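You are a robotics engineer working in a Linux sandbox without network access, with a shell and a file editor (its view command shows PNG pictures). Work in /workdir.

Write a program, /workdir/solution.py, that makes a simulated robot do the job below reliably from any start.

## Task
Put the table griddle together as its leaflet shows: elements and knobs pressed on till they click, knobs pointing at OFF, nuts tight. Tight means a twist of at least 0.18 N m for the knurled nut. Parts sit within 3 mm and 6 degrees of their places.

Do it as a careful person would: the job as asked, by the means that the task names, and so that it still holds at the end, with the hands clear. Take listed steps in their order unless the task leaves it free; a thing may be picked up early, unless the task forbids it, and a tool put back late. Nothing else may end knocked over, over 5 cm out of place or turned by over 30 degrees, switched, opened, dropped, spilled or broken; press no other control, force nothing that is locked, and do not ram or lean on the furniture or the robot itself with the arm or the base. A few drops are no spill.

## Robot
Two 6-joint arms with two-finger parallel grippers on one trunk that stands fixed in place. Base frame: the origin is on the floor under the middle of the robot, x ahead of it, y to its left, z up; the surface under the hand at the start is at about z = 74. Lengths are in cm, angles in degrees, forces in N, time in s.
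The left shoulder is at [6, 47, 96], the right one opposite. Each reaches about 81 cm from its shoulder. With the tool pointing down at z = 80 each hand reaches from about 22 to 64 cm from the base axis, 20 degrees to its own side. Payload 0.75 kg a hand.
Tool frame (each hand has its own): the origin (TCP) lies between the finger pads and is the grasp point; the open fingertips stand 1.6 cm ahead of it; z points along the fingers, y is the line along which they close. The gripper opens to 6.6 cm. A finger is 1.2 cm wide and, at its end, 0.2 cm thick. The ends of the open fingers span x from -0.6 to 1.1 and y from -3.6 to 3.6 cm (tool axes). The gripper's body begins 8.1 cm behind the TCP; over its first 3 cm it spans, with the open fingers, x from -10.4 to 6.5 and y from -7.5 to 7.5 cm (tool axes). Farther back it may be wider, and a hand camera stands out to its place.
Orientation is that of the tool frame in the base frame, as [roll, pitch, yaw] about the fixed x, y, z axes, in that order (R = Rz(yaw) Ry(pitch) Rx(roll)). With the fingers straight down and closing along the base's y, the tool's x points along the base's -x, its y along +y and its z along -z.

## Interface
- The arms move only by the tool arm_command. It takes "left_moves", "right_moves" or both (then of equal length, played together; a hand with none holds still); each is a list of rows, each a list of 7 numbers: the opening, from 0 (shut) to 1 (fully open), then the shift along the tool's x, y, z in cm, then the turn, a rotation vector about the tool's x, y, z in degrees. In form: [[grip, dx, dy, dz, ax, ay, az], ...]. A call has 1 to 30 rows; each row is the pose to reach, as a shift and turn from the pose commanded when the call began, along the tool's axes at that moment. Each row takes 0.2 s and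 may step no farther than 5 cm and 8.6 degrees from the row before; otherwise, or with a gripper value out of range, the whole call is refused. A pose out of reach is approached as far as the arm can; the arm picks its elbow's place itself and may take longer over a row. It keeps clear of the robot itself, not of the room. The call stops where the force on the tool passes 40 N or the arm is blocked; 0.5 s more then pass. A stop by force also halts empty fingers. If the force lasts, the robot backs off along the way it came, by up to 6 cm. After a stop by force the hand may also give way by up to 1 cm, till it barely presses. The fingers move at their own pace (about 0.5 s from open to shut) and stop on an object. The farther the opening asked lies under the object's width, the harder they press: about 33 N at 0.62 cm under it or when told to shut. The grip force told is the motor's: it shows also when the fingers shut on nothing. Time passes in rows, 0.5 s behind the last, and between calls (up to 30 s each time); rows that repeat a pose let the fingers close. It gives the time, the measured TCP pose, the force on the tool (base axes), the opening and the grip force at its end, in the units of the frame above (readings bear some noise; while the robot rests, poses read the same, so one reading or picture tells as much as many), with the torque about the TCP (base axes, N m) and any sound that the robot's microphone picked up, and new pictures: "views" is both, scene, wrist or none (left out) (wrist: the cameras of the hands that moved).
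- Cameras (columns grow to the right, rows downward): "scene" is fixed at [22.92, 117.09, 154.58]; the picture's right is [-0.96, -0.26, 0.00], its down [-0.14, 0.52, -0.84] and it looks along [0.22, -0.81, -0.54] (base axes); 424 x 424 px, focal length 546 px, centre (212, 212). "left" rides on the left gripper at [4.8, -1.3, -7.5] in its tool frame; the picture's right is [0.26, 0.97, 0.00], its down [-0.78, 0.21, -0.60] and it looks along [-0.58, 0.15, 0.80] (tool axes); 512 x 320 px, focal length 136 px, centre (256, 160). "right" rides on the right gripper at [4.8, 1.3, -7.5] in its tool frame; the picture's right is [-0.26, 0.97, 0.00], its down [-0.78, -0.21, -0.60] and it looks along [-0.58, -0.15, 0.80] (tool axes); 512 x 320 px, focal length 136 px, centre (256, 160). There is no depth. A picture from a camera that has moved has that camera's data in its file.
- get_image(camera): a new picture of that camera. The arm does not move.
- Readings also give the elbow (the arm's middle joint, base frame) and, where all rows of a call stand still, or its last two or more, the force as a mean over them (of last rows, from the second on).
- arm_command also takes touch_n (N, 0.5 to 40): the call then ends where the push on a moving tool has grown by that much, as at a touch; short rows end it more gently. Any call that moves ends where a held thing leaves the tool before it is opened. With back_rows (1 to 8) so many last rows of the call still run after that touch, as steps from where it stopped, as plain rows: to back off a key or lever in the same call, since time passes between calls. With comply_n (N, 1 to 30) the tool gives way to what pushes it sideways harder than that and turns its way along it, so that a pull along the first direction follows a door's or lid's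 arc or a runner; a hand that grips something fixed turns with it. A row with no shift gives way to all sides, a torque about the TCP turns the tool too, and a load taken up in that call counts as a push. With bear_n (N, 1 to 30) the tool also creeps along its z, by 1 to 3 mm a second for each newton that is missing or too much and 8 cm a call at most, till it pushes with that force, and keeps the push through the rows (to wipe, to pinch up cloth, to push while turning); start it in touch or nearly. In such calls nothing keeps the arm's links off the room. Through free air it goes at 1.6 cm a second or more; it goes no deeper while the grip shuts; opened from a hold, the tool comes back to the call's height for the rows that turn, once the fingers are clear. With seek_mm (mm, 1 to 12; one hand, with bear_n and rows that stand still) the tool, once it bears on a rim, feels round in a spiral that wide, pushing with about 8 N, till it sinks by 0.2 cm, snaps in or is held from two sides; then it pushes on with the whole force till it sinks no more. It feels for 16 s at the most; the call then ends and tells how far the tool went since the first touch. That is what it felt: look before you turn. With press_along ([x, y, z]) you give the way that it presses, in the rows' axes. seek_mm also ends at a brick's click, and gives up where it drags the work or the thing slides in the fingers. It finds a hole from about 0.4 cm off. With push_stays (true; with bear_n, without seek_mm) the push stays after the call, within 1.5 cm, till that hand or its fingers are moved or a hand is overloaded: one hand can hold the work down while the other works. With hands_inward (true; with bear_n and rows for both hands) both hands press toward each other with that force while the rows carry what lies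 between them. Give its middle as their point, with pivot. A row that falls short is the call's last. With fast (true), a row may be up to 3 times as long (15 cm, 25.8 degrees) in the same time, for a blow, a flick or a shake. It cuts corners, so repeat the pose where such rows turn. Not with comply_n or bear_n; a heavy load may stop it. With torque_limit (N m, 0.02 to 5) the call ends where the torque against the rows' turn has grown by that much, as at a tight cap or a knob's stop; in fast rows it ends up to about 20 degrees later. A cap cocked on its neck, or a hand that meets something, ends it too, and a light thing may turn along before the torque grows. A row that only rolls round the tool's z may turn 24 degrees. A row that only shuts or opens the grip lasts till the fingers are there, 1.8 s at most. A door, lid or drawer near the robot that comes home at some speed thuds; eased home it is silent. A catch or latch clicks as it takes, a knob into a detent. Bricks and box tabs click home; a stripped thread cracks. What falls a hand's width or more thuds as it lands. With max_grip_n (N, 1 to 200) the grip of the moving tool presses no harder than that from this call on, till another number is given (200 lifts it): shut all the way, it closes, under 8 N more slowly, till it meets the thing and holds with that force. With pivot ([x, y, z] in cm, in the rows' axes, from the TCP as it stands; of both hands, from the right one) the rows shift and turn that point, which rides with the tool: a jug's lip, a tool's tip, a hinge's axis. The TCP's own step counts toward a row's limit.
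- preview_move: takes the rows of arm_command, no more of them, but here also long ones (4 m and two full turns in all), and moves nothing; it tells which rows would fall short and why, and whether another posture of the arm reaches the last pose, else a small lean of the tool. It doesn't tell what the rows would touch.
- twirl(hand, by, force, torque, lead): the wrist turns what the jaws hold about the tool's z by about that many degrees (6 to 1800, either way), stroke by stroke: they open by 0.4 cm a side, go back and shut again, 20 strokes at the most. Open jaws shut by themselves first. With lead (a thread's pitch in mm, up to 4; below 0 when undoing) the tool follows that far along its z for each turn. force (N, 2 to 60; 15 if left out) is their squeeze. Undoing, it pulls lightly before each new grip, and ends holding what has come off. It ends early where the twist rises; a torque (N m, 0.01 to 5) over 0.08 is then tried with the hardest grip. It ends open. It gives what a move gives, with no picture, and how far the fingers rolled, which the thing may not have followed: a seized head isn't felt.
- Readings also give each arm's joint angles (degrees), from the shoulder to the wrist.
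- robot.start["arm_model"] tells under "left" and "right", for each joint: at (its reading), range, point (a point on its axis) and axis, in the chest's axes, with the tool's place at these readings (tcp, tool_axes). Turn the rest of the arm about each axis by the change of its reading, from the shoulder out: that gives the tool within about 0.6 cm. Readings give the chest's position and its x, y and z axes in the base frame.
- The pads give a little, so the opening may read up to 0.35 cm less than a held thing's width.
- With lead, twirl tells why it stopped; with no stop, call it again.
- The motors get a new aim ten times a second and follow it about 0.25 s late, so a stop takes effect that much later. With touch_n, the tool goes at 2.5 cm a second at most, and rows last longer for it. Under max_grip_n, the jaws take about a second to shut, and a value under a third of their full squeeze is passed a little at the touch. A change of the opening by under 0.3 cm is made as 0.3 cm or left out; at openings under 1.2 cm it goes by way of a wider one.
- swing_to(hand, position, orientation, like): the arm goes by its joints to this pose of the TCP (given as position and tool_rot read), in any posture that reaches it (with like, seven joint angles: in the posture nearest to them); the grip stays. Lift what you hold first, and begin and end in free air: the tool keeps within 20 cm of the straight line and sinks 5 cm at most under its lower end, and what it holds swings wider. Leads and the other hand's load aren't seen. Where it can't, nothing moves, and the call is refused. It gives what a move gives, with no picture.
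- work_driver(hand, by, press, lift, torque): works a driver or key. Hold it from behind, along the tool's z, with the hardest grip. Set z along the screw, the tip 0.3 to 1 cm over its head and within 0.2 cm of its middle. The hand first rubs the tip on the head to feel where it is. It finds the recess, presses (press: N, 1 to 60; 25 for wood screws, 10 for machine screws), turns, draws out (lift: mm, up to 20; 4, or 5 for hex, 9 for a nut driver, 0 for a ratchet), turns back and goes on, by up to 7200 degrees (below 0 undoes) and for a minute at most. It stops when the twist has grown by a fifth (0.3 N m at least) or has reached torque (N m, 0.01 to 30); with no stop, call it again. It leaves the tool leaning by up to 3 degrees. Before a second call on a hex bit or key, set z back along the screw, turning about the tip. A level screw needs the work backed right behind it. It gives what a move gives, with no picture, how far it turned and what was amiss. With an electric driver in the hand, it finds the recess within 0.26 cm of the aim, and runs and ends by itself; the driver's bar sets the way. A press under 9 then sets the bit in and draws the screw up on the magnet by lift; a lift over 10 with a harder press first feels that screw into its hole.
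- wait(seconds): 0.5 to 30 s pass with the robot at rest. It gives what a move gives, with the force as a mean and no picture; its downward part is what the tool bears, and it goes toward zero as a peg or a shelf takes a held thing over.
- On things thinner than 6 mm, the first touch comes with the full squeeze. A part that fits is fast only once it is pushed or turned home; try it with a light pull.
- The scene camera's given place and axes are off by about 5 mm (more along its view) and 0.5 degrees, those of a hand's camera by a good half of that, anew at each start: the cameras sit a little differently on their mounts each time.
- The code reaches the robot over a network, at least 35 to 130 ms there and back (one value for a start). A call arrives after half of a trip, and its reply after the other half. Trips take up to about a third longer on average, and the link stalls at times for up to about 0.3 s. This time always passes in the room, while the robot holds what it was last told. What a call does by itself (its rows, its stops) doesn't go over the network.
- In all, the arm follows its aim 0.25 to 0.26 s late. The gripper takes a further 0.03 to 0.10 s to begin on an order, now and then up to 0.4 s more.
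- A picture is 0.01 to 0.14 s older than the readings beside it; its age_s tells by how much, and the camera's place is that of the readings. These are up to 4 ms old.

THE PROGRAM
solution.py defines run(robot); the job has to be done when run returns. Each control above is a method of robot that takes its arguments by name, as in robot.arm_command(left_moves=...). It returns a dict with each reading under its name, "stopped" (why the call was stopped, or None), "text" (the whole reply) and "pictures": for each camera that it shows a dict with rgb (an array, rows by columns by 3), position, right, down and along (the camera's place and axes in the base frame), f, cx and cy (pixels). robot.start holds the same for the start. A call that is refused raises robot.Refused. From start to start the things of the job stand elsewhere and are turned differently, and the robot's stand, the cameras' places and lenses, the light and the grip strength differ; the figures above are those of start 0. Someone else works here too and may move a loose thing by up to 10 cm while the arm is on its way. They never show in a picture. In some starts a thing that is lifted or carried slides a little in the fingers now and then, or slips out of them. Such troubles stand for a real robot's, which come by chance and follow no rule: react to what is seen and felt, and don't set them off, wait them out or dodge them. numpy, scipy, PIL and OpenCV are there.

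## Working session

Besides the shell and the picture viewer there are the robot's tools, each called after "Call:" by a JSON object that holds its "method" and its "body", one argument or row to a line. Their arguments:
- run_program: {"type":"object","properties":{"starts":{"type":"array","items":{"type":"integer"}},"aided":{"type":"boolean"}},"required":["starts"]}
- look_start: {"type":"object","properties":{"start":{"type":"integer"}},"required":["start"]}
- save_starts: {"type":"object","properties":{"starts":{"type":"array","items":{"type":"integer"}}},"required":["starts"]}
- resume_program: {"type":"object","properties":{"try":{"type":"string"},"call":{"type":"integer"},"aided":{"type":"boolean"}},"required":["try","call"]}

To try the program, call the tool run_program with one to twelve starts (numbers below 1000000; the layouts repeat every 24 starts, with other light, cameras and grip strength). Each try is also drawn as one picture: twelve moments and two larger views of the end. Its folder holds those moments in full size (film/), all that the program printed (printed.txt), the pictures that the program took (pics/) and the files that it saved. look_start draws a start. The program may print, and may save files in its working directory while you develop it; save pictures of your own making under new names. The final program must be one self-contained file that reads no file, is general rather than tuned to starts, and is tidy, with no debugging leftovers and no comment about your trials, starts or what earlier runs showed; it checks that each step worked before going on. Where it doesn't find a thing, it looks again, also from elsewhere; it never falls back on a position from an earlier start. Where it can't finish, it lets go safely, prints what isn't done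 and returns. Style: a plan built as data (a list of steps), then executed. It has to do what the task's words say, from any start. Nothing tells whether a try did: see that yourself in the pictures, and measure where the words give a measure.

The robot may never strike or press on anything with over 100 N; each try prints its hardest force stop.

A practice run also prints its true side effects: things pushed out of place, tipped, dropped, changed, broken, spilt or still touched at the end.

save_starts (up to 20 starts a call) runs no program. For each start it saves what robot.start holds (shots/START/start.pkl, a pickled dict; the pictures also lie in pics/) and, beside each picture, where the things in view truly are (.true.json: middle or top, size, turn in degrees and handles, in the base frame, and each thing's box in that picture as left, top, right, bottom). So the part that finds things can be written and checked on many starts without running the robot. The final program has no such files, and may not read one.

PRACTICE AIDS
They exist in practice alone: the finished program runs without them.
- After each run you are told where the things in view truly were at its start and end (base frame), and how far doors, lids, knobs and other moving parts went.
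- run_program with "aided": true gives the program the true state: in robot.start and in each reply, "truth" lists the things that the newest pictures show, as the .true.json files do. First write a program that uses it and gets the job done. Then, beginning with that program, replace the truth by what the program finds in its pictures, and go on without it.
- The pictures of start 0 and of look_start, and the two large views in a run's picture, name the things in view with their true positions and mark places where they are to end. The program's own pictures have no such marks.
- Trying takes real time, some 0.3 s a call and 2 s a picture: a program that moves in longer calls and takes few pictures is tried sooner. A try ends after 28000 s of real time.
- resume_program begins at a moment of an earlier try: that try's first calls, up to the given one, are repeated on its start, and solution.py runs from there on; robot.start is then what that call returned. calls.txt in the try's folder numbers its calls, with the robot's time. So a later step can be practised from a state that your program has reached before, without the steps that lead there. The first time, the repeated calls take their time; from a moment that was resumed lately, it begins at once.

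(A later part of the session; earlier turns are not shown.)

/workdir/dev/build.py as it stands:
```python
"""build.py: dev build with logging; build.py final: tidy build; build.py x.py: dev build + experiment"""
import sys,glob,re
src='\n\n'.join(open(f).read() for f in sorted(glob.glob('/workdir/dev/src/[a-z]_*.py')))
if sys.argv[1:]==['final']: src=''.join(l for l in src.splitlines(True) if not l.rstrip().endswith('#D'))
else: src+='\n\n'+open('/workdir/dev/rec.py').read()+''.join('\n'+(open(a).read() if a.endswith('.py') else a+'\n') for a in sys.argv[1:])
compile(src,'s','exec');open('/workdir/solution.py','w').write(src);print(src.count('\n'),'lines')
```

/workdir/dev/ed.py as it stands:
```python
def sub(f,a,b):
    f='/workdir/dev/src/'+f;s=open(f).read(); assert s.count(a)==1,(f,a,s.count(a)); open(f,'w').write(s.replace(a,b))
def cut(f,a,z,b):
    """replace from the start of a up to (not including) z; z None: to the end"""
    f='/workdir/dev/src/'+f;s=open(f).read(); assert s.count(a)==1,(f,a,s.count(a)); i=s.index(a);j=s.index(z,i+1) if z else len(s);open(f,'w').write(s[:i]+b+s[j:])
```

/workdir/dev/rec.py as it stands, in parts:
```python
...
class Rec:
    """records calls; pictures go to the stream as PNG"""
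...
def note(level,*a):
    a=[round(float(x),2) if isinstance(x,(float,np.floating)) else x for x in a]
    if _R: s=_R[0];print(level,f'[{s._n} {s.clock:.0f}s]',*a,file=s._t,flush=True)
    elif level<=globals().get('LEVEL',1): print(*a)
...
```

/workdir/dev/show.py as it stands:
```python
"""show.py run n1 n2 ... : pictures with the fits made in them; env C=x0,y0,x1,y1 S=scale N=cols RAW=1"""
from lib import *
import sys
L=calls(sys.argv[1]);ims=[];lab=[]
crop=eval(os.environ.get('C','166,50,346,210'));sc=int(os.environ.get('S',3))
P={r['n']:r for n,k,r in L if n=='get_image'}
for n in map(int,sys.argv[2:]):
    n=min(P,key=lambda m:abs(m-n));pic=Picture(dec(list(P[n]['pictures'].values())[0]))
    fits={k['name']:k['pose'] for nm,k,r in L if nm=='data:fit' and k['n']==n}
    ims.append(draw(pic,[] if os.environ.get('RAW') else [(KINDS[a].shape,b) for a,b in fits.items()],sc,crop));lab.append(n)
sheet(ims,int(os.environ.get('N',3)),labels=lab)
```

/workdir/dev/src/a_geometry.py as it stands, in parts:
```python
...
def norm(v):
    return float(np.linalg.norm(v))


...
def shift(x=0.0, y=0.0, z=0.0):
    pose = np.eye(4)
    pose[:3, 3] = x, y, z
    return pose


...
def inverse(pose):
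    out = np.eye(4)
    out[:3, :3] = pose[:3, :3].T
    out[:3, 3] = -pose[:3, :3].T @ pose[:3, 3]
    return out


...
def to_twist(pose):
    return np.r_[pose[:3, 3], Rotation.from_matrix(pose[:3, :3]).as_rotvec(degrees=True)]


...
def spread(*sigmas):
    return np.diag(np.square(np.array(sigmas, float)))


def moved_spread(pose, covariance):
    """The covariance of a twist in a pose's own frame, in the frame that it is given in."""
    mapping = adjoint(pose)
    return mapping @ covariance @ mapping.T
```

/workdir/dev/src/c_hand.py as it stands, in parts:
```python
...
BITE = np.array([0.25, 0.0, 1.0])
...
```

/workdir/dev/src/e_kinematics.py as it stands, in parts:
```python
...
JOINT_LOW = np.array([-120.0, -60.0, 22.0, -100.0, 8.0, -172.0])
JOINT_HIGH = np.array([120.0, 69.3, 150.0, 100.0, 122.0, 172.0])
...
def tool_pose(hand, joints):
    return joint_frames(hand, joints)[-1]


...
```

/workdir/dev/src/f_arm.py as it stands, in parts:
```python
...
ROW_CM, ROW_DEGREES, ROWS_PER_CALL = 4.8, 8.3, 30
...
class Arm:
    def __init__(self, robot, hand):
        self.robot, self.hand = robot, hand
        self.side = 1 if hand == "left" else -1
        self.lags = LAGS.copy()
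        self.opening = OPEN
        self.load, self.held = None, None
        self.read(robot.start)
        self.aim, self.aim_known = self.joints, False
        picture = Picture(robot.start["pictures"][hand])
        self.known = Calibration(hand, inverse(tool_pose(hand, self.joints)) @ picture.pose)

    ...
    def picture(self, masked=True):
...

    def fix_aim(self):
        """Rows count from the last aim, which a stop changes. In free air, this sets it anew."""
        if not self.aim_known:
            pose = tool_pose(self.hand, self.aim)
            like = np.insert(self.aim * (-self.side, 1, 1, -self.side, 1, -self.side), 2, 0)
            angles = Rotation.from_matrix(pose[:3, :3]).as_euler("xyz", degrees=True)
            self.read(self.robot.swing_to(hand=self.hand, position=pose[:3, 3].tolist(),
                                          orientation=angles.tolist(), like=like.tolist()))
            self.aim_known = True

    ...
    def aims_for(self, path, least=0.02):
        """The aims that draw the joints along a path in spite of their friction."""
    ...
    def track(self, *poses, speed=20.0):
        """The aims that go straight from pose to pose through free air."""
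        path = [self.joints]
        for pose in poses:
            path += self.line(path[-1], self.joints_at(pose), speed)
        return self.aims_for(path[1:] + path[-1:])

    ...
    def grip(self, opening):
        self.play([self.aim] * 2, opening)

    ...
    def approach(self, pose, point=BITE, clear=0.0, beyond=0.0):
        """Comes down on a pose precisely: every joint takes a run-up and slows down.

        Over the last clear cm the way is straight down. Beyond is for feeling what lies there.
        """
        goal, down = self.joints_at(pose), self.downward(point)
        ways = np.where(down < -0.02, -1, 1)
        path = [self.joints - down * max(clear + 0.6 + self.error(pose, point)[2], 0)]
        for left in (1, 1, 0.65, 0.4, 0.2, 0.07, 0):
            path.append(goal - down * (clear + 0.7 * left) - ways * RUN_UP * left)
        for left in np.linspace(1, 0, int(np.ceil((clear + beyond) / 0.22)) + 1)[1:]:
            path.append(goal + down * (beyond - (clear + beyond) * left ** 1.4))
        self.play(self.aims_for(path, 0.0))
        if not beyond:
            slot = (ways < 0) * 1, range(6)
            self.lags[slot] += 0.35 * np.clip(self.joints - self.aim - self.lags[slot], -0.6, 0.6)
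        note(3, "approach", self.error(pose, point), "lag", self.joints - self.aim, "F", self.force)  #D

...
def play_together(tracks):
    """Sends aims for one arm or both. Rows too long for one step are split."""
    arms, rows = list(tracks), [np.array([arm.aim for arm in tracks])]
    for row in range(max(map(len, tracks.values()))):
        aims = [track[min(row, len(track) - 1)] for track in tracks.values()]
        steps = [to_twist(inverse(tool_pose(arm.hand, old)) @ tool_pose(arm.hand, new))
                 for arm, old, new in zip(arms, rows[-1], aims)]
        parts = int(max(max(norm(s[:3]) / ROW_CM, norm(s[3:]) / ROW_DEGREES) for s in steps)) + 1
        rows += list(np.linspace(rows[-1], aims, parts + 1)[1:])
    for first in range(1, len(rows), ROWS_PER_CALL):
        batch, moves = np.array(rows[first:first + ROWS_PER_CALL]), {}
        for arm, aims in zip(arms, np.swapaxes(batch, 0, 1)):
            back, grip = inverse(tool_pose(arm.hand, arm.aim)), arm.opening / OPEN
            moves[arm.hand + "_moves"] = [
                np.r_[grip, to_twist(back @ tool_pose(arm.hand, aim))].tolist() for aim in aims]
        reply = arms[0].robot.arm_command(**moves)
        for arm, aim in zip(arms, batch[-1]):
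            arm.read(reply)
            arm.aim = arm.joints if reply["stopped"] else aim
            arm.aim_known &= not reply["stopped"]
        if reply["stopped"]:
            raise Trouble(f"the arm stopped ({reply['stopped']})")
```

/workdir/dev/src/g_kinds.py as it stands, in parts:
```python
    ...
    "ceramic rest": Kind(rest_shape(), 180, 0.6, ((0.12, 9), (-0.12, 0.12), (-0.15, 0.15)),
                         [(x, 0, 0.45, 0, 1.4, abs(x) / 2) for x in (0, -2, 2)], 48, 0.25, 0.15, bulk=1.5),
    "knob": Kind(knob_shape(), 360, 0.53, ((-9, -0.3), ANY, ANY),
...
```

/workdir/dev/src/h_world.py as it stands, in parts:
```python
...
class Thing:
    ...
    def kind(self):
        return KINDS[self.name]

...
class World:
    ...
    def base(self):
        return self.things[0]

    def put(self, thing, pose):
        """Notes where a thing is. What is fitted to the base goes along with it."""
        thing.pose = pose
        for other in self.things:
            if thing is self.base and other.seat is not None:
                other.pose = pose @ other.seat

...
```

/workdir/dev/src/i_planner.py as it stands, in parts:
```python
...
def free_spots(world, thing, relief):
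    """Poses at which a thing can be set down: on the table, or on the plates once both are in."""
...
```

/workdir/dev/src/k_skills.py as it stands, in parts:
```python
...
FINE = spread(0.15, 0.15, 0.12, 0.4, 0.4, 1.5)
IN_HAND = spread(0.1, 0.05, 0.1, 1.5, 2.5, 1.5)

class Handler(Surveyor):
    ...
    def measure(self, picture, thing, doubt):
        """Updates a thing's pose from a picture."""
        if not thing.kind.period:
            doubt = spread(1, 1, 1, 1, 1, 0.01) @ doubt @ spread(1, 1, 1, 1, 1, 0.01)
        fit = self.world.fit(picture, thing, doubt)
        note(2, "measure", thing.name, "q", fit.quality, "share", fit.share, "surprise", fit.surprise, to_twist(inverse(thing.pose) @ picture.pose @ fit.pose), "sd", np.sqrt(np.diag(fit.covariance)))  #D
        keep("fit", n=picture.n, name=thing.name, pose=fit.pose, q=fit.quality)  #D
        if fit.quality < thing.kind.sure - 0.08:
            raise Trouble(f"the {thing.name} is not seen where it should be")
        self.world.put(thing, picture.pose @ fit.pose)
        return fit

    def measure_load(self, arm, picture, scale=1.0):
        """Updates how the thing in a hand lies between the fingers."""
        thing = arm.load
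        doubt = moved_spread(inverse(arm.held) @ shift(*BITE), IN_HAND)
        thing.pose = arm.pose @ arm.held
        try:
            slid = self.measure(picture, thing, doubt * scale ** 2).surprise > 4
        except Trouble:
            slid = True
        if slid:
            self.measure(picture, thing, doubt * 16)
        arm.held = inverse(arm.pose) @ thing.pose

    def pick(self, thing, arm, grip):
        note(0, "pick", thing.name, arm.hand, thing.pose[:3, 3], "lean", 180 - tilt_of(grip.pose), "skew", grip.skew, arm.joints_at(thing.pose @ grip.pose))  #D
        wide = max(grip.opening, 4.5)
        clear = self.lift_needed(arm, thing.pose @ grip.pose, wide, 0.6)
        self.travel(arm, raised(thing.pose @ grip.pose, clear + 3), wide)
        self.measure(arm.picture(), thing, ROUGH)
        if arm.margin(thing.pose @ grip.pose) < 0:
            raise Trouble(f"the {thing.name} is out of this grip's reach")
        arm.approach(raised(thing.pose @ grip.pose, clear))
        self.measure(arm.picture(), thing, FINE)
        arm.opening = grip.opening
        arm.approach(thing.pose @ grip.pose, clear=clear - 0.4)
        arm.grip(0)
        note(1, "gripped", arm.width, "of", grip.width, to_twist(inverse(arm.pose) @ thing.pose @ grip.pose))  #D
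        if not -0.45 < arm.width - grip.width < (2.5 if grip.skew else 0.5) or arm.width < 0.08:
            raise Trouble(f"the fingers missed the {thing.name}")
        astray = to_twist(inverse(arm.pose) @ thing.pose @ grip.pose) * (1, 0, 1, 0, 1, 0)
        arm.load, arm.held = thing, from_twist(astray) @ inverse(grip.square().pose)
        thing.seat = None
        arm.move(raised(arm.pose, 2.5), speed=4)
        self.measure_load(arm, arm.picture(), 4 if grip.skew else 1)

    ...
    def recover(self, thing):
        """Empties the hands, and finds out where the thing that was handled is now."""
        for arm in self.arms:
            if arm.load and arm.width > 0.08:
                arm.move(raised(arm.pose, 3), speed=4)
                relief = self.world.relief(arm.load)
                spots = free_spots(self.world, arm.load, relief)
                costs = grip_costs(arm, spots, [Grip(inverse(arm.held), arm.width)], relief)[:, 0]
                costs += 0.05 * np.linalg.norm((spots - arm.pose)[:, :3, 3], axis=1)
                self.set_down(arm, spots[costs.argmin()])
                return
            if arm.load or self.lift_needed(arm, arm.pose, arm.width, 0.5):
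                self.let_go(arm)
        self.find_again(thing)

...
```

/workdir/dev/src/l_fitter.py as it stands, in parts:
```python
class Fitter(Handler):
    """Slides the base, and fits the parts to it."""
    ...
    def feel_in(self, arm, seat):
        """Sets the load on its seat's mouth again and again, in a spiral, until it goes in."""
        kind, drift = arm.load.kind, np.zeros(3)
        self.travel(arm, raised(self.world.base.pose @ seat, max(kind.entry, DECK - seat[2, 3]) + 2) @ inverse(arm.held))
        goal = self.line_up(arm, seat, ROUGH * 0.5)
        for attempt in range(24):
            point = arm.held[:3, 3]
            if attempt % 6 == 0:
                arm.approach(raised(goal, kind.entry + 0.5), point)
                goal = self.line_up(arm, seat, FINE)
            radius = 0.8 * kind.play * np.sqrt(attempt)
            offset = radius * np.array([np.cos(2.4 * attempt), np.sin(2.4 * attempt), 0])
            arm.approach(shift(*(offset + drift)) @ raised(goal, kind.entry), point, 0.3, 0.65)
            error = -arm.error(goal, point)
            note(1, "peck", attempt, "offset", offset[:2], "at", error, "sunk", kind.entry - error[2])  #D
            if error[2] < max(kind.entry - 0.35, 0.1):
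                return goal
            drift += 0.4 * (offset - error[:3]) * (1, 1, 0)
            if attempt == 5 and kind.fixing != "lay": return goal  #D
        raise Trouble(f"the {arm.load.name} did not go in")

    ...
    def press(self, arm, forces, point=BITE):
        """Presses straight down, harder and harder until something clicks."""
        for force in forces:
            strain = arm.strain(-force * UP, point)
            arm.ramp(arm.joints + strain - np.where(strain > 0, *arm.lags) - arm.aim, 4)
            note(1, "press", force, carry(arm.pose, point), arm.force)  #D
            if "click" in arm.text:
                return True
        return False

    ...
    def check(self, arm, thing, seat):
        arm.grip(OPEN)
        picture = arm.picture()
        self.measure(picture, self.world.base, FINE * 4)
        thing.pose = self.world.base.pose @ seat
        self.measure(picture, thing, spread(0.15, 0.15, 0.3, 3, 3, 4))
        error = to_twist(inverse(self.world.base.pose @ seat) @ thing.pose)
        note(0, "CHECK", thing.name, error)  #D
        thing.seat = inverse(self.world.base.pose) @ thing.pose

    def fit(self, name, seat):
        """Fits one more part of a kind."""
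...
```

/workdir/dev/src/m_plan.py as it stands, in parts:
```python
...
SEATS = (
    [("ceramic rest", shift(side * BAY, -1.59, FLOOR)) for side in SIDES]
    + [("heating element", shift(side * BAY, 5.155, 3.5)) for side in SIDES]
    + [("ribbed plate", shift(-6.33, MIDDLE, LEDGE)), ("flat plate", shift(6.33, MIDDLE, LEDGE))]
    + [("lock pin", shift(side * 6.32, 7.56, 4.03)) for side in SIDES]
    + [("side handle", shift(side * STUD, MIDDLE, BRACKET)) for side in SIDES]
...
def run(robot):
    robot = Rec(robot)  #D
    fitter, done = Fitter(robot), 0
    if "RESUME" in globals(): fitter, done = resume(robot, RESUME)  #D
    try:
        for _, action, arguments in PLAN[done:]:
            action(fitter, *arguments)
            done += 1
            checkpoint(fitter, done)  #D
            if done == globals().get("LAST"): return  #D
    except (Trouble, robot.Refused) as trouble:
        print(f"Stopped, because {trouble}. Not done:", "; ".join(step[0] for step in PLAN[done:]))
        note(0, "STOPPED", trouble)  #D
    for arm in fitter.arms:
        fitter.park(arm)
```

View /workdir/v/a.png

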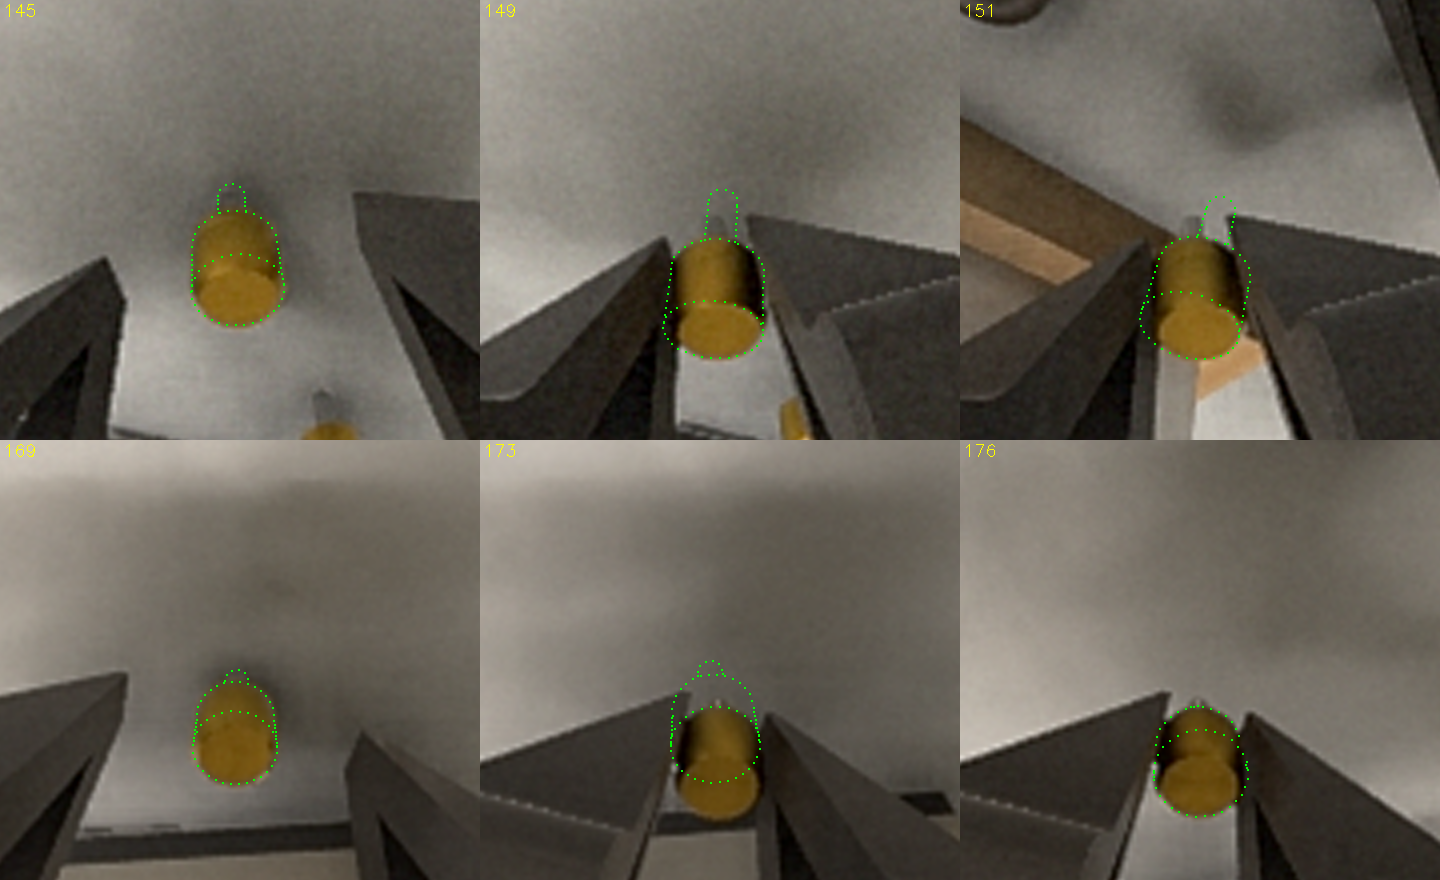

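```bash
cd /workdir/dev && C=150,20,370,180 S=3 N=2 RAW=1 python show.py 014_start9 237 239; cp ../v/a.png ../v/b.png; C=150,20,370,180 S=3 N=2 python show.py 014_start13 193 195; python -c "
import cv2,numpy as np
cv2.imwrite('/workdir/v/a.png',np.vstack([cv2.imread('/workdir/v/b.png'),cv2.imread('/workdir/v/a.png')]))"; grep 'peck' ../runs/014_start13/log.txt | head -24 | sed 's/.*at \[//' | awk '{printf "(%s %s %s) ",$1,$2,$3}'
```

```text
(0.19 0.2 0.5) (-0.06 0.03 0.14) (-0.04 -0.01 0.15) (0.02 0.1 0.45) (-0.11 -0.11 0.13) (0.32 0.03 0.5) (-0.05 0.32 0.36) (-0.12 -0.16 0.22) (0.43 0.14 0.51) (-0.15 0. 0.2) (0.08 -0.27 0.39) (0.11 0.48 0.5) (-0.38 -0.26 0.54) (0.38 -0.12 0.55) (-0.29 0.43 0.46) (0.02 -0.52 0.33) (0.42 0.41 0.48) (-0.35 -0.09 0.44) (0.41 -0.37 0.63) (-0.07 0.61 0.62) (-0.15 -0.71 0.6) (0.42 0.26 0.61) (-0.43 0.26 0.6) (0.12 -0.39 0.59) 
```

View /workdir/v/a.png

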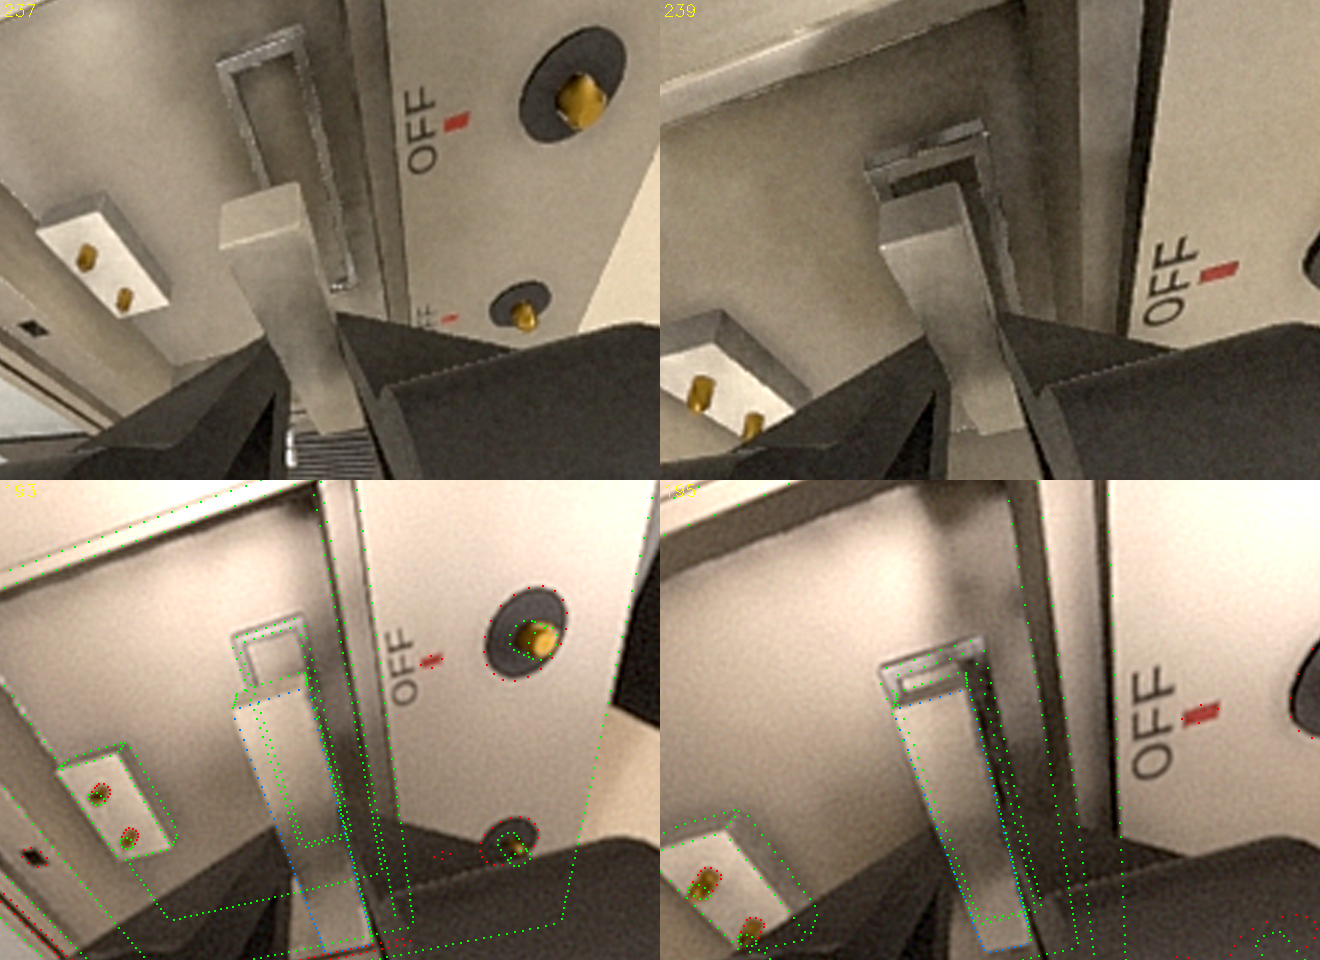

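```bash
cd /workdir/dev && python - <<'E'
from ed import *
cut('k_skills.py','        if not thing.kind.period:\n            doubt','        fit = self.world.fit','')
sub('k_skills.py','pose=fit.pose, q=fit.quality)','pose=fit.pose, q=fit.quality, expected=inverse(picture.pose) @ thing.pose, doubt=doubt, cam=picture.pose, hand=picture.hand, mount=[a.known.mount for a in self.arms], width=[a.width for a in self.arms], others=[(t.name, t.pose) for t in self.world.things if t is not thing])')
sub('k_skills.py','IN_HAND = spread(0.1, 0.05, 0.1, 1.5, 2.5, 1.5)','IN_HAND = spread(0.08, 0.04, 0.08, 0.5, 1.2, 0.8)\nSLID = spread(0.4, 0.1, 0.4, 1.0, 8, 2)')
cut('k_skills.py','    def measure_load','    def pick','''    def measure_load(self, arm, picture):
        """Updates how the thing in a hand lies between the fingers; it may have slid."""
        thing, bite = arm.load, inverse(arm.held) @ shift(*BITE)
        thing.pose = arm.pose @ arm.held
        doubts = [moved_spread(bite, doubt) for doubt in (IN_HAND, SLID)]
        near, far = (self.world.fit(picture, thing, doubt).quality for doubt in doubts)
        if far > near + 0.08: note(1, "SLID", near, far)  #D
        self.measure(picture, thing, doubts[far > near + 0.08])
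        arm.held = inverse(arm.pose) @ thing.pose

''')
sub('k_skills.py','clear=clear - 0.4)','clear=max(clear - 0.4, 0))')
sub('k_skills.py',', 4 if grip.skew else 1)',')')
sub('k_skills.py','        thing.seat = None\n','        thing.seat, arm.origin = None, arm.pose @ arm.held\n')
sub('k_skills.py','spots = free_spots(self.world, arm.load, relief)','spots = np.r_[[arm.origin], free_spots(self.world, arm.load, relief)]')
sub('f_arm.py','self.load, self.held = None, None','self.load = self.held = self.origin = None')
sub('f_arm.py','self.aims_for(path, 0.0)','self.aims_for(path, 1e-6)')
cut('f_arm.py','    for row in range(max(map','    for first in','''    for row in range(max(map(len, tracks.values()))):
        ahead = [np.array([track[min(row, len(track) - 1)] for track in tracks.values()])]
        while ahead:
            steps = [to_twist(inverse(tool_pose(arm.hand, old)) @ tool_pose(arm.hand, new))
                     for arm, old, new in zip(arms, rows[-1], ahead[-1])]
            if all(norm(step[:3]) < ROW_CM and norm(step[3:]) < ROW_DEGREES for step in steps):
                rows.append(ahead.pop())
            else:
                ahead.append((rows[-1] + ahead[-1]) / 2)
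''')
cut('f_arm.py','            arm.aim = arm.joints if reply["stopped"]','        if reply["stopped"]:\n            raise','''            arm.aim = aim
            if reply["stopped"] or f"{arm.hand} hand out of reach" in reply["text"]:
                arm.lose_aim()
''')
sub('f_arm.py','''    def fix_aim(self):
        """Rows count from the last aim, which a stop changes. In free air, this sets it anew."""''','''    def lose_aim(self):
        """Rows count from the last aim. After a stop, that is only known roughly."""
        self.aim = np.clip(self.joints - self.lags.mean(axis=0), JOINT_LOW, JOINT_HIGH)
        self.aim_known = False

    def fix_aim(self):
        """In free air, sets the aim anew."""''')
sub('g_kinds.py','[(x, 0, 0.45, 0, 1.4, abs(x) / 2) for x in (0, -2, 2)], 48, 0.25, 0.15,','[(x, 0, 0.55, 0, 1.4, abs(x) / 2) for x in (0, -2, 2)], 48, 0.6, 0.12, 0.1,')
sub('l_fitter.py','max(kind.entry - 0.35, 0.1)','kind.entry - 0.3')
sub('l_fitter.py','            if attempt == 5 and kind.fixing != "lay": return goal  #D','            if attempt == 7: return goal  #D')
E
cat > lg.sh <<'E'
# lg.sh run from_call to_call [maxlevel]
awk -v a=${2:-0} -v b=${3:-99999} -v l=${4:-1} '{n=substr($2,2)+0} n>=a && n<=b && $1<=l' /workdir/runs/$1/log.txt | sed 's/ sd .*//; s/^[0-9] //; s/  */ /g; s/\[ /[/g; s/ \]/]/g' | cut -c1-${W:-150}
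E
grep 'step 2 ' ../runs/014_start13/log.txt; python build.py "RESUME='/workdir/runs/014_start13/state_2.pkl'"
```

```text
0 [183 317s] == step 2 cpu 38.4
2120 lines
```

Call:
{"method": "resume_program", "body": {
  "try": "014_start13",
  "call": 183
}}

```text
start 13: the program crashed; ended at 317 s after 0 calls; force stops 0; side effects: tg pin block was pushed out of place; picture: runs/015_start13/film.png
truly, at the start (base frame, cm): griddle base middle [54.0, 0.5, 77.5], turned -91.0 degrees; long splash guard middle [53.1, -36.1, 77.7], turned -9.0 degrees; grease cup middle [36.7, -11.5, 75.4], turned 98.0 degrees; ceramic rest middle [54.2, -27.1, 74.6], turned -93.0 degrees; ribbed plate middle [34.4, 26.5, 75.3], turned -83.0 degrees; lock pin middle [56.4, -20.3, 75.5], turned -81.0 degrees; side handle middle [36.9, 37.9, 74.7], turned -89.0 degrees; short splash guard middle [45.0, -38.1, 77.7], turned -9.0 degrees; ceramic rest middle [61.7, -26.0, 74.6], turned -133.0 degrees; flat plate middle [50.2, 26.5, 75.3], turned -87.0 degrees; lock pin middle [27.1, -18.7, 75.5], turned 94.0 degrees; side handle middle [68.9, 37.6, 74.7], turned -30.0 degrees; short splash guard middle [60.2, -40.4, 77.7], turned -9.0 degrees; heating element middle [30.8, -29.0, 74.7], turned -92.0 degrees; knurled nut middle [65.2, 27.7, 74.6], turned 75.0 degrees; heating element middle [46.7, -26.2, 74.7], turned -91.0 degrees
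truly, at the end (base frame, cm): griddle base middle [37.7, -4.1, 77.5], turned -75.0 degrees; long splash guard middle [53.1, -36.1, 77.7], turned -9.0 degrees; grease cup middle [31.2, -37.7, 75.4], turned -170.0 degrees; ceramic rest middle [54.2, -27.1, 74.6], turned -93.0 degrees; ribbed plate middle [34.4, 26.5, 75.3], turned -83.0 degrees; lock pin middle [56.4, -20.3, 75.5], turned -81.0 degrees; side handle middle [36.9, 37.9, 74.7], turned -89.0 degrees; short splash guard middle [45.0, -38.1, 77.7], turned -9.0 degrees; ceramic rest middle [61.7, -26.0, 74.6], turned -133.0 degrees; flat plate middle [50.2, 26.5, 75.3], turned -87.0 degrees; lock pin middle [27.1, -18.7, 75.5], turned 94.0 degrees; side handle middle [68.9, 37.6, 74.7], turned -30.0 degrees; short splash guard middle [60.2, -40.4, 77.7], turned -9.0 degrees; heating element middle [30.8, -29.0, 74.7], turned -92.0 degrees; knurled nut middle [65.2, 27.7, 74.6], turned 75.0 degrees; heating element middle [46.7, -26.2, 74.7], turned -91.0 degrees
Traceback (most recent call last):
  File "solution.py", line 2064, in run
    fitter, done = Fitter(robot), 0
                   ~~~~~~^^^^^^^
  File "solution.py", line 1462, in __init__
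    self.arms = [Arm(robot, hand) for hand in HANDS]
                 ~~~^^^^^^^^^^^^^
  File "solution.py", line 888, in __init__
    picture = Picture(robot.start["pictures"][hand])
                      ~~~~~~~~~~~~~~~~~~~~~~~^^^^^^
KeyError: 'left'
```

```bash
cd /workdir/dev && python - <<'E'
from ed import *
sub('m_plan.py','    robot = Rec(robot)  #D\n','    robot = Rec(robot)  #D\n    if "RESUME" in globals(): Fitter.__init__ = lambda *a: None  #D\n')
E
python build.py "RESUME='/workdir/runs/014_start13/state_2.pkl'"
```

```text
2121 lines
```

Call:
{"method": "resume_program", "body": {
  "try": "014_start13",
  "call": 183
}}

```text
start 13: the program ran to its end; ended at 549 s after 131 calls; force stops 0; side effects: tg pin block was pushed out of place; picture: runs/016_start13/film.png
truly, at the start (base frame, cm): griddle base middle [54.0, 0.5, 77.5], turned -91.0 degrees; long splash guard middle [53.1, -36.1, 77.7], turned -9.0 degrees; grease cup middle [36.7, -11.5, 75.4], turned 98.0 degrees; ceramic rest middle [54.2, -27.1, 74.6], turned -93.0 degrees; ribbed plate middle [34.4, 26.5, 75.3], turned -83.0 degrees; lock pin middle [56.4, -20.3, 75.5], turned -81.0 degrees; side handle middle [36.9, 37.9, 74.7], turned -89.0 degrees; short splash guard middle [45.0, -38.1, 77.7], turned -9.0 degrees; ceramic rest middle [61.7, -26.0, 74.6], turned -133.0 degrees; flat plate middle [50.2, 26.5, 75.3], turned -87.0 degrees; lock pin middle [27.1, -18.7, 75.5], turned 94.0 degrees; side handle middle [68.9, 37.6, 74.7], turned -30.0 degrees; short splash guard middle [60.2, -40.4, 77.7], turned -9.0 degrees; heating element middle [30.8, -29.0, 74.7], turned -92.0 degrees; knurled nut middle [65.2, 27.7, 74.6], turned 75.0 degrees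; heating element middle [46.7, -26.2, 74.7], turned -91.0 degrees
truly, at the end (base frame, cm): griddle base middle [37.7, -4.1, 77.5], turned -75.0 degrees; long splash guard middle [53.1, -36.1, 77.7], turned -9.0 degrees; grease cup middle [31.2, -37.7, 75.4], turned -170.0 degrees; ribbed plate middle [38.0, 2.5, 80.5], turned -75.0 degrees; lock pin middle [56.4, -20.3, 75.5], turned -81.0 degrees; side handle middle [36.9, 37.9, 74.7], turned -89.0 degrees; short splash guard middle [45.0, -38.1, 77.7], turned -9.0 degrees; flat plate middle [41.4, -9.8, 80.5], turned -75.0 degrees; lock pin middle [27.1, -18.7, 75.5], turned 94.0 degrees; side handle middle [68.9, 37.6, 74.7], turned -30.0 degrees; short splash guard middle [60.2, -40.4, 77.7], turned -9.0 degrees; knurled nut middle [65.2, 27.7, 74.6], turned 75.0 degrees; knurled nut middle [70.7, 26.8, 74.6], turned 120.0 degrees; control knob middle [64.8, -31.6, 75.2], turned -76.0 degrees; control knob middle [58.6, 36.7, 75.2], turned 53.0 degrees; control knob middle [27.2, 15.2, 75.2], turned -173.0 degrees
Trying again: no grip takes the lock pin to its place
Trying again: no grip takes the lock pin to its place
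Trying again: no grip takes the lock pin to its place
Trying again: no grip takes the lock pin to its place
Trying again: no grip takes the lock pin to its place
Trying again: no grip takes the lock pin to its place
Trying again: no grip takes the lock pin to its place
Trying again: no grip takes the lock pin to its place
Stopped, because it did not work in several tries. Not done: fit a lock pin; fit a lock pin; fit a side handle; fit a side handle; fit a knurled nut; fit a knurled nut; fit a short guard; fit a short guard; fit a long guard; fit a grease cup; fit a knob; fit a knob; fit a knob; put back what was moved
```

```bash
cd /workdir/dev && sh lg.sh 016_start13 | grep -v 'choose\|TROUBLE'
```

```text
[183 0s] pick ceramic rest right [54.48 -27.41 74.03] lean 6.0 skew 0 [19.31 47.34 74.81 9.42 56.4 -69.96]
[189 328s] gripped 1.28 of 1.4 [-0.01 0.07 0.05 -0.24 0.27 0.09]
[196 342s] peck 0 offset [0. 0.] at [-0.02 0.03 0.15 0.1 -0.04 0.06] sunk 0.45
[197 343s] sink [-0.01 0.05 0.12 0.1 -0.04 0.06] [-3.9 -4. 5.7]
[202 348s] CHECK ceramic rest [0.05 0.02 0.09 0.87 -1.26 0.08]
[202 348s] == step 3 cpu 2.24
[202 348s] pick ceramic rest right [62. -26.27 73.99] lean 18.0 skew 0 [16.5 53.55 63.92 15.08 48.38 -36.89]
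[208 359s] gripped 1.28 of 1.4 [-0. -0.11 -0.02 0.12 -0.12 -0.04]
[215 372s] peck 0 offset [0. 0.] at [-0.04 0.06 0.46 0.05 0.03 0.06] sunk 0.14
[216 375s] peck 1 offset [-0.07 0.06] at [-0.04 0.06 0.44 0.13 0.14 -0.3] sunk 0.16
[217 378s] peck 2 offset [0.01 -0.14] at [0.11 -0.01 0.48 0.37 -0.06 0.11] sunk 0.12
[218 382s] peck 3 offset [0.1 0.13] at [0.04 0.21 0.49 0.26 -0.01 0.13] sunk 0.11
[219 385s] peck 4 offset [-0.19 -0.03] at [-0.11 -0.1 0.12 -0.14 -0. 0.18] sunk 0.48
[220 386s] sink [-0.05 -0.04 0.11 0.11 -0.14 -0.08] [-0.8 -2.8 10.1]
[225 391s] CHECK ceramic rest [0.01 -0.04 0.01 -1.91 0.34 -0.34]
[225 391s] == step 4 cpu 4.01
[225 391s] pick heating element right [50.76 -26.53 73.99] lean 18.0 skew 0 [27.32 36.74 98.69 -14.79 30.64 43.57]
[231 404s] gripped 3.51 of 3.6 [0.01 0.14 -0.08 -0.23 0. -0.06]
[238 417s] peck 0 offset [0. 0.] at [0.03 -0.03 0.15 -0.07 -0.05 0.07] sunk 0.5
[239 418s] press 6 [41.52 2.97 78.68] [-3.3 -3.8 8.2]
[240 420s] press 12 [41.53 2.95 78.66] [5.6 9.1 14.2]
[241 421s] press 18 [41.53 2.95 78.66] [7.4 10.9 22.4]
[242 423s] press 24 [41.53 2.94 78.66] [-0.8 -0.4 23.6]
[243 424s] SAID arm_command ['heard: snap']
[243 424s] press 28 [41.56 2.96 78.56] [6.4 9.7 27.8]
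[248 429s] CHECK heating element [0.02 0.05 -0.03 -0.05 -0.44 -0.44]
[248 429s] == step 5 cpu 5.93
[248 429s] pick heating element right [34.82 -29.41 73.97] lean 0.0 skew 0 [30.34 24.01 122.77 2.72 33.97 33.42]
[254 440s] gripped 3.51 of 3.6 [-0.04 -0.08 0.11 0.06 0.29 0.4]
[261 453s] peck 0 offset [0. 0.] at [0.06 -0.06 0.07 -0.23 0.08 -0.13] sunk 0.58
[262 454s] press 6 [44.71 -9.21 78.77] [-3.9 -3.2 8.8]
[263 456s] press 12 [44.71 -9.21 78.72] [-2.1 -2.2 16.2]
[264 457s] SAID arm_command ['heard: snap']
[264 457s] press 18 [44.74 -9.2 78.64] [-2. -2. 23.2]
[265 458s] press 24 [44.76 -9.22 78.46] [0.1 -1.1 31.4]
[266 460s] press 28 [44.76 -9.2 78.36] [0.9 1.2 32.3]
[271 465s] CHECK heating element [0.02 0.02 -0.09 -0.78 -0.4 -0.11]
[271 465s] == step 6 cpu 7.19
[271 465s] work pose [38.01 -4.45] -75.05 15.84 15.84 15.84 15.84
[271 465s] == step 7 cpu 11.21
[271 465s] pick ribbed plate left [34.75 26.18 74.01] lean 0.0 skew 0 [-44.38 20.4 128.25 3.87 32.74 39.07]
[278 483s] gripped 0.67 of 0.6 [0.11 -0.16 0.06 0.11 -0.16 -0.16]
[285 496s] peck 0 offset [0. 0.] at [-0.19 0. 0.5 -0.08 0.23 -0.] sunk 0.1
[286 499s] peck 1 offset [-0.05 0.04] at [-0.06 0.02 -0.09 -0.04 0.12 0.04] sunk 0.69
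[286 499s] sink [-0.06 0.02 -0.09 -0.04 0.12 0.04] [0. -0.8 3.6]
[291 505s] CHECK ribbed plate [-0.1 -0.28 0.18 1.54 -0.09 0.03]
[291 505s] == step 8 cpu 12.67
[291 505s] pick flat plate left [50.55 26.25 74.06] lean 24.0 skew 0 [-19.51 32.75 107.46 -34.71 38.6 98.33]
[297 514s] gripped 0.65 of 0.6 [0.05 -0.08 0.02 0.22 0.21 -0.01]
[304 528s] peck 0 offset [0. 0.] at [-0.11 -0.04 0.61 -0.31 0.22 0.55] sunk -0.01
[305 531s] peck 1 offset [-0.05 0.04] at [-0.07 -0.03 0.57 -0.49 0.45 0.45] sunk 0.03
[306 534s] peck 2 offset [0.01 -0.09] at [-0.14 -0.06 0.59 -0.15 0.37 0.48] sunk 0.01
[307 538s] peck 3 offset [0.07 0.09] at [0.08 0.09 0.01 -0.19 0.02 0.09] sunk 0.59
[308 538s] sink [0.1 0.05 0.01 -0.29 -0.01 0.09] [-5.4 9.8 6.8]
[313 544s] CHECK flat plate [-0.08 -0.17 0.15 0.46 -0.13 0.08]
[313 544s] == step 9 cpu 13.92
[313 544s] STOPPED it did not work in several tries
```

```bash
cd /workdir/dev && python - <<'E'
from ed import *
sub('l_fitter.py','if "click" in arm.text:','if "snap" in arm.text or "click" in arm.text:')
sub('l_fitter.py','        thing.seat = inverse(self.world.base.pose) @ thing.pose\n','        thing.seat, thing.pose = seat, self.world.base.pose @ seat\n')
E
cat > x_fix.py <<'E'
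_res=resume
def resume(robot,path):
    w,k=_res(robot,path)
    for t in w.world.things:
        if t.seat is not None: t.seat=min((s for n,s in SEATS if n==t.name),key=lambda s:norm((s-t.seat)[:3,3]))
    w.world.put(w.world.base,w.world.base.pose)
    return w,k
E
python build.py x_fix.py "RESUME='/workdir/runs/016_start13/state_9.pkl'"; tail -n 2 ../runs/016_start13/calls.txt | cut -c1-100
```

```text
2129 lines
313 544.0 s get_image
314 549.0 s arm_command
```

Call:
{"method": "resume_program", "body": {
  "try": "016_start13",
  "call": 313
}}

```text
start 13: the program ran to its end; ended at 1537 s after 694 calls; force stops 0; side effects: tg pin block was pushed out of place; picture: runs/017_start13/film.png
truly, at the start (base frame, cm): griddle base middle [54.0, 0.5, 77.5], turned -91.0 degrees; long splash guard middle [53.1, -36.1, 77.7], turned -9.0 degrees; grease cup middle [36.7, -11.5, 75.4], turned 98.0 degrees; ceramic rest middle [54.2, -27.1, 74.6], turned -93.0 degrees; ribbed plate middle [34.4, 26.5, 75.3], turned -83.0 degrees; lock pin middle [56.4, -20.3, 75.5], turned -81.0 degrees; side handle middle [36.9, 37.9, 74.7], turned -89.0 degrees; short splash guard middle [45.0, -38.1, 77.7], turned -9.0 degrees; ceramic rest middle [61.7, -26.0, 74.6], turned -133.0 degrees; flat plate middle [50.2, 26.5, 75.3], turned -87.0 degrees; lock pin middle [27.1, -18.7, 75.5], turned 94.0 degrees; side handle middle [68.9, 37.6, 74.7], turned -30.0 degrees; short splash guard middle [60.2, -40.4, 77.7], turned -9.0 degrees; heating element middle [30.8, -29.0, 74.7], turned -92.0 degrees; knurled nut middle [65.2, 27.7, 74.6], turned 75.0 degrees; heating element middle [46.7, -26.2, 74.7], turned -91.0 degrees
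truly, at the end (base frame, cm): griddle base middle [37.7, -4.1, 77.5], turned -75.0 degrees; long splash guard middle [53.1, -36.1, 77.7], turned -9.0 degrees; grease cup middle [31.2, -37.7, 75.4], turned -170.0 degrees; ribbed plate middle [38.1, 2.6, 80.5], turned -75.0 degrees; lock pin middle [43.4, 3.9, 79.7], turned -59.0 degrees; side handle middle [35.5, 11.9, 79.1], turned -75.0 degrees; short splash guard middle [45.0, -38.1, 77.7], turned -9.0 degrees; flat plate middle [41.4, -9.7, 80.5], turned -75.0 degrees; lock pin middle [46.6, -8.2, 79.7], turned 73.0 degrees; side handle middle [39.0, -5.2, 80.8], turned -168.0 degrees; short splash guard middle [60.2, -40.4, 77.7], turned -9.0 degrees; knurled nut middle [65.2, 27.7, 74.6], turned 75.0 degrees; knurled nut middle [70.7, 26.8, 74.6], turned 120.0 degrees; control knob middle [64.8, -31.6, 75.2], turned -76.0 degrees; control knob middle [58.6, 36.7, 75.2], turned 53.0 degrees; control knob middle [27.2, 15.2, 75.2], turned -173.0 degrees
Trying again: the side handle is not seen where it should be
Trying again: the side handle was not found again
Trying again: the side handle was not found again
Trying again: the side handle was not found again
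Trying again: the side handle was not found again
Trying again: the side handle was not found again
Trying again: the side handle was not found again
Trying again: the side handle was not found again
Stopped, because it did not work in several tries. Not done: fit a side handle; fit a knurled nut; fit a knurled nut; fit a short guard; fit a short guard; fit a long guard; fit a grease cup; fit a knob; fit a knob; fit a knob; put back what was moved
```

```bash
cd /workdir/dev && W=260 sh lg.sh 017_start13 | grep -v 'choose' | sed -E 's/offset \[[^]]*\] //; s/skew ([-0-9]+) .*/skew \1/'
```

```text
[313 0s] pick lock pin right [56.73 -20.73 73.88] lean 18.0 skew 0
[320 559s] gripped 1.46 of 1.56 [-0.03 0.05 -0.12 -0.12 -0.04 0.01]
[324 565s] SLID 0.58 0.68
[327 571s] peck 0 at [0.16 -0.04 2.27 0.64 -0.59 0.05] sunk -0.42
[328 575s] peck 1 at [0.23 -0.2 2.15 0.36 -0.59 -0.18] sunk -0.3
[329 576s] SAID arm_command ['right hand out of reach, approached as far as the arm can: row 1 (row 1: joint 2 at its end (1 is at the shoulder); short by 2.0 cm and 2.0 degrees)']
[329 576s] peck 2 at [0.36 0.08 2.14 0.92 -1.03 -0.24] sunk -0.29
[330 579s] peck 3 at [0.64 1.38 3.79 3.98 -2.8 0.34] sunk -1.94
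[331 582s] peck 4 at [0.16 0.95 3.94 4.19 -3.02 0.55] sunk -2.09
[332 585s] peck 5 at [0.27 0.42 3.59 3.69 -2.79 0.55] sunk -1.74
[335 591s] peck 6 at [0.09 0.4 3.41 3.75 -2.59 -0.06] sunk -1.56
[336 594s] peck 7 at [-0.04 0.1 3.55 3.88 -2.57 0.33] sunk -1.7
[337 598s] sink [0.29 0.23 0.87 3.38 -2.45 0.63] [-6.9 -10. 8.5]
[338 601s] sink [0.28 0.26 0.77 3.16 -2.49 1.18] [-4.6 -7.2 12.4]
[339 605s] sink [0.3 0.28 0.71 2.95 -2.41 1.43] [-1. -3.5 13.3]
[345 612s] CHECK lock pin [0.12 -0.06 -0.26 0.06 2.89 0.07]
[345 612s] == step 10 cpu 2.65
[345 612s] pick lock pin right [27.33 -19.09 73.94] lean 6.0 skew 0
[352 624s] gripped 1.42 of 1.56 [0.06 0.02 -0.05 -0.14 0. 0.16]
[354 626s] SLID 0.39 0.5
[359 637s] peck 0 at [0.03 -0.06 1.12 -0.11 0.08 -0.] sunk 0.73
[360 639s] sink [0.06 -0.02 0.52 -0.38 0.36 -0.31] [-5.5 -5.8 10.8]
[361 642s] sink [0.14 0.04 0.49 -0.26 0.23 0.2] [-2.3 -1.5 14.4]
[362 645s] sink [0.1 0. 0.45 -0.39 0.22 0.1] [-6.6 -5.7 8.7]
[368 654s] CHECK lock pin [0.17 0.05 -0.4 -2.16 1.92 -0.34]
[368 654s] == step 11 cpu 4.36
[368 654s] pick side handle left [37.3 37.71 73.97] lean 0.0 skew 0
[375 667s] gripped 3.28 of 3.4 [0.12 -0.02 0.16 -0.13 0.4 0.13]
[382 680s] peck 0 at [-0.14 0.08 1.7 0.29 0.04 0.01] sunk 0.8
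[383 682s] sink [-0.12 0.07 0.51 0.65 0.31 0.08] [-0.4 1.5 1.9]
[388 687s] CHECK side handle [0.11 -0.05 0.76 0.21 0.86 -0.06]
[388 687s] == step 12 cpu 5.94
[388 687s] pick side handle left [69.3 37.31 74.03] lean 36.0 skew -14
[394 699s] gripped 3.28 of 3.4 [-0.47 -0.25 -0.38 0.6 -0.33 -0.48]
[396 701s] set down side handle [39.35 -5.25 80.05] -168.21
[404 715s] TROUBLE the side handle is not seen where it should be
[431 756s] close look side handle 0.32 [43.7 -37.94]
[455 789s] close look side handle 0.0 [43.28 -39.11]
[492 832s] TROUBLE the side handle was not found again
[520 878s] close look side handle 0.0 [54.04 33.28]
[576 948s] TROUBLE the side handle was not found again
[604 992s] close look side handle 0.0 [54.89 35.29]
[660 1063s] TROUBLE the side handle was not found again
[687 1103s] close look side handle 0.0 [43.19 -40.08]
[711 1136s] close look side handle 0.0 [43.19 -40.08]
[748 1179s] TROUBLE the side handle was not found again
[828 1284s] TROUBLE the side handle was not found again
[838 1309s] close look side handle 0.0 [39.85 18.64]
[862 1342s] close look side handle 0.0 [35.95 15.53]
[918 1411s] TROUBLE the side handle was not found again
[946 1456s] close look side handle 0.0 [35.92 15.5]
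[950 1463s] close look side handle 0.13 [32.64 11.45]
[1006 1532s] TROUBLE the side handle was not found again
[1006 1532s] STOPPED it did not work in several tries
```

```bash
cd /workdir/dev && sh lg.sh 017_start13 313 368 2 | grep 'measure lock\|measure base'|cut -c1-120; sh lg.sh 017_start13 389 404 3; C=176,50,336,190 S=3 N=4 python show.py 017_start13 322 324 326 345 356 358 368 388 392 396 398 404
```

```text
[316 552s] measure lock pin q 0.65 share 1.0 surprise 0.41 [-0.06 0.03 0.01 -0.15 -0.07 0.28]
[318 555s] measure lock pin q 0.61 share 1.0 surprise 0.49 [-0.04 0.02 0.04 -0. -0.03 0.15]
[322 561s] measure lock pin q 0.57 share 0.42 surprise 1.74 [0.01 0.03 0.12 0.39 -0.72 -0.05]
[324 565s] measure lock pin q 0.68 share 0.39 surprise 1.59 [0.18 0.06 0.2 2.3 -8.8 0.59]
[324 565s] measure base q 0.68 share 0.18 surprise 0.87 [0.07 0.06 -0.07 0.18 -0.04 0.15]
[326 567s] measure lock pin q 0.62 share 0.39 surprise 1.14 [-0.06 -0.04 0.06 -0.41 0.51 0.07]
[326 567s] measure base q 0.66 share 0.17 surprise 0.34 [0. 0.03 -0.01 0.09 0. 0.11]
[334 588s] measure lock pin q 0.74 share 0.39 surprise 1.17 [0.03 -0.02 0.01 -0.61 0.53 0.11]
[334 588s] measure base q 0.69 share 0.21 surprise 1.72 [-0.16 0.06 -0.14 -0.16 -0.01 -0.07]
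[345 612s] measure base q 0.74 share 0.2 surprise 1.07 [0.16 -0.09 0.13 0.56 -0.12 -0.14]
[345 612s] measure lock pin q 0.6 share 0.58 surprise 1.79 [0.12 -0.06 -0.26 0.06 2.89 0.07]
[348 617s] measure lock pin q 0.64 share 1.0 surprise 1.14 [0.1 0.05 -0.21 -0.06 0.02 0.91]
[350 620s] measure lock pin q 0.5 share 1.0 surprise 0.62 [-0.04 -0.03 0.09 -0.03 -0.03 -0.06]
[354 626s] measure lock pin q 0.5 share 0.32 surprise 1.93 [-0.03 0.05 0.55 6.99 -4.36 0.04]
[356 631s] measure lock pin q 0.64 share 0.43 surprise 0.85 [-0.01 -0.02 -0.06 -0.24 0.16 0.01]
[356 631s] measure base q 0.65 share 0.11 surprise 1.29 [-0.02 -0.17 0.09 -0.02 -0.26 0.42]
[358 633s] measure lock pin q 0.49 share 0.35 surprise 0.38 [0.01 0.03 -0. 0.33 -0.2 -0.02]
[358 633s] measure base q 0.64 share 0.09 surprise 0.56 [-0.02 0.04 -0.02 0.03 0.16 -0.11]
[368 654s] measure base q 0.63 share 0.12 surprise 0.66 [0.03 0.02 0.01 -0.53 -0.06 -0.13]
[368 654s] measure lock pin q 0.68 share 0.58 surprise 2.05 [0.17 0.05 -0.4 -2.16 1.92 -0.34]
[390 692s] measure side handle q 0.82 share 1.0 surprise 0.86 [0.15 -0.15 0.06 0.29 0. 0.14]
[391 694s] approach [0.15 0.11 0.21 0.54 -0.09 0.08] lag [-0.04 -0.14 1.06 -0.5 -0.5 -0.02] F [1. -1.3 1.5]
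[392 694s] measure side handle q 0.83 share 1.0 surprise 0.52 [-0. 0. 0. -0.19 0.07 -0.06]
[393 697s] approach [0.35 -0.06 0.6 -0.23 -0.85 0.03] lag [-0.09 0.39 0.75 -0.38 0.11 0.25] F [-6.4 1.9 2.7]
[394 699s] gripped 3.28 of 3.4 [-0.47 -0.25 -0.38 0.6 -0.33 -0.48]
[396 701s] measure side handle q 0.86 share 0.77 surprise 1.67 [0. 0.11 0.04 -0.27 -0.34 0.07]
[396 701s] set down side handle [39.35 -5.25 80.05] -168.21
[398 707s] measure side handle q 0.62 share 0.75 surprise 0.28 [-0. -0.01 -0.01 0.12 0. 0.05]
[399 710s] approach [0.02 0.21 -0.23 0.4 0.23 0.18] lag [0.03 -0.34 0.35 -0.05 0.17 0.2] F [-1.7 2.9 8.4]
[404 715s] measure side handle q 0.29 share 1.0 surprise 3.11 [-0.05 0.07 0.08 -2.38 0.35 0.41]
[404 715s] TROUBLE the side handle is not seen where it should be
```

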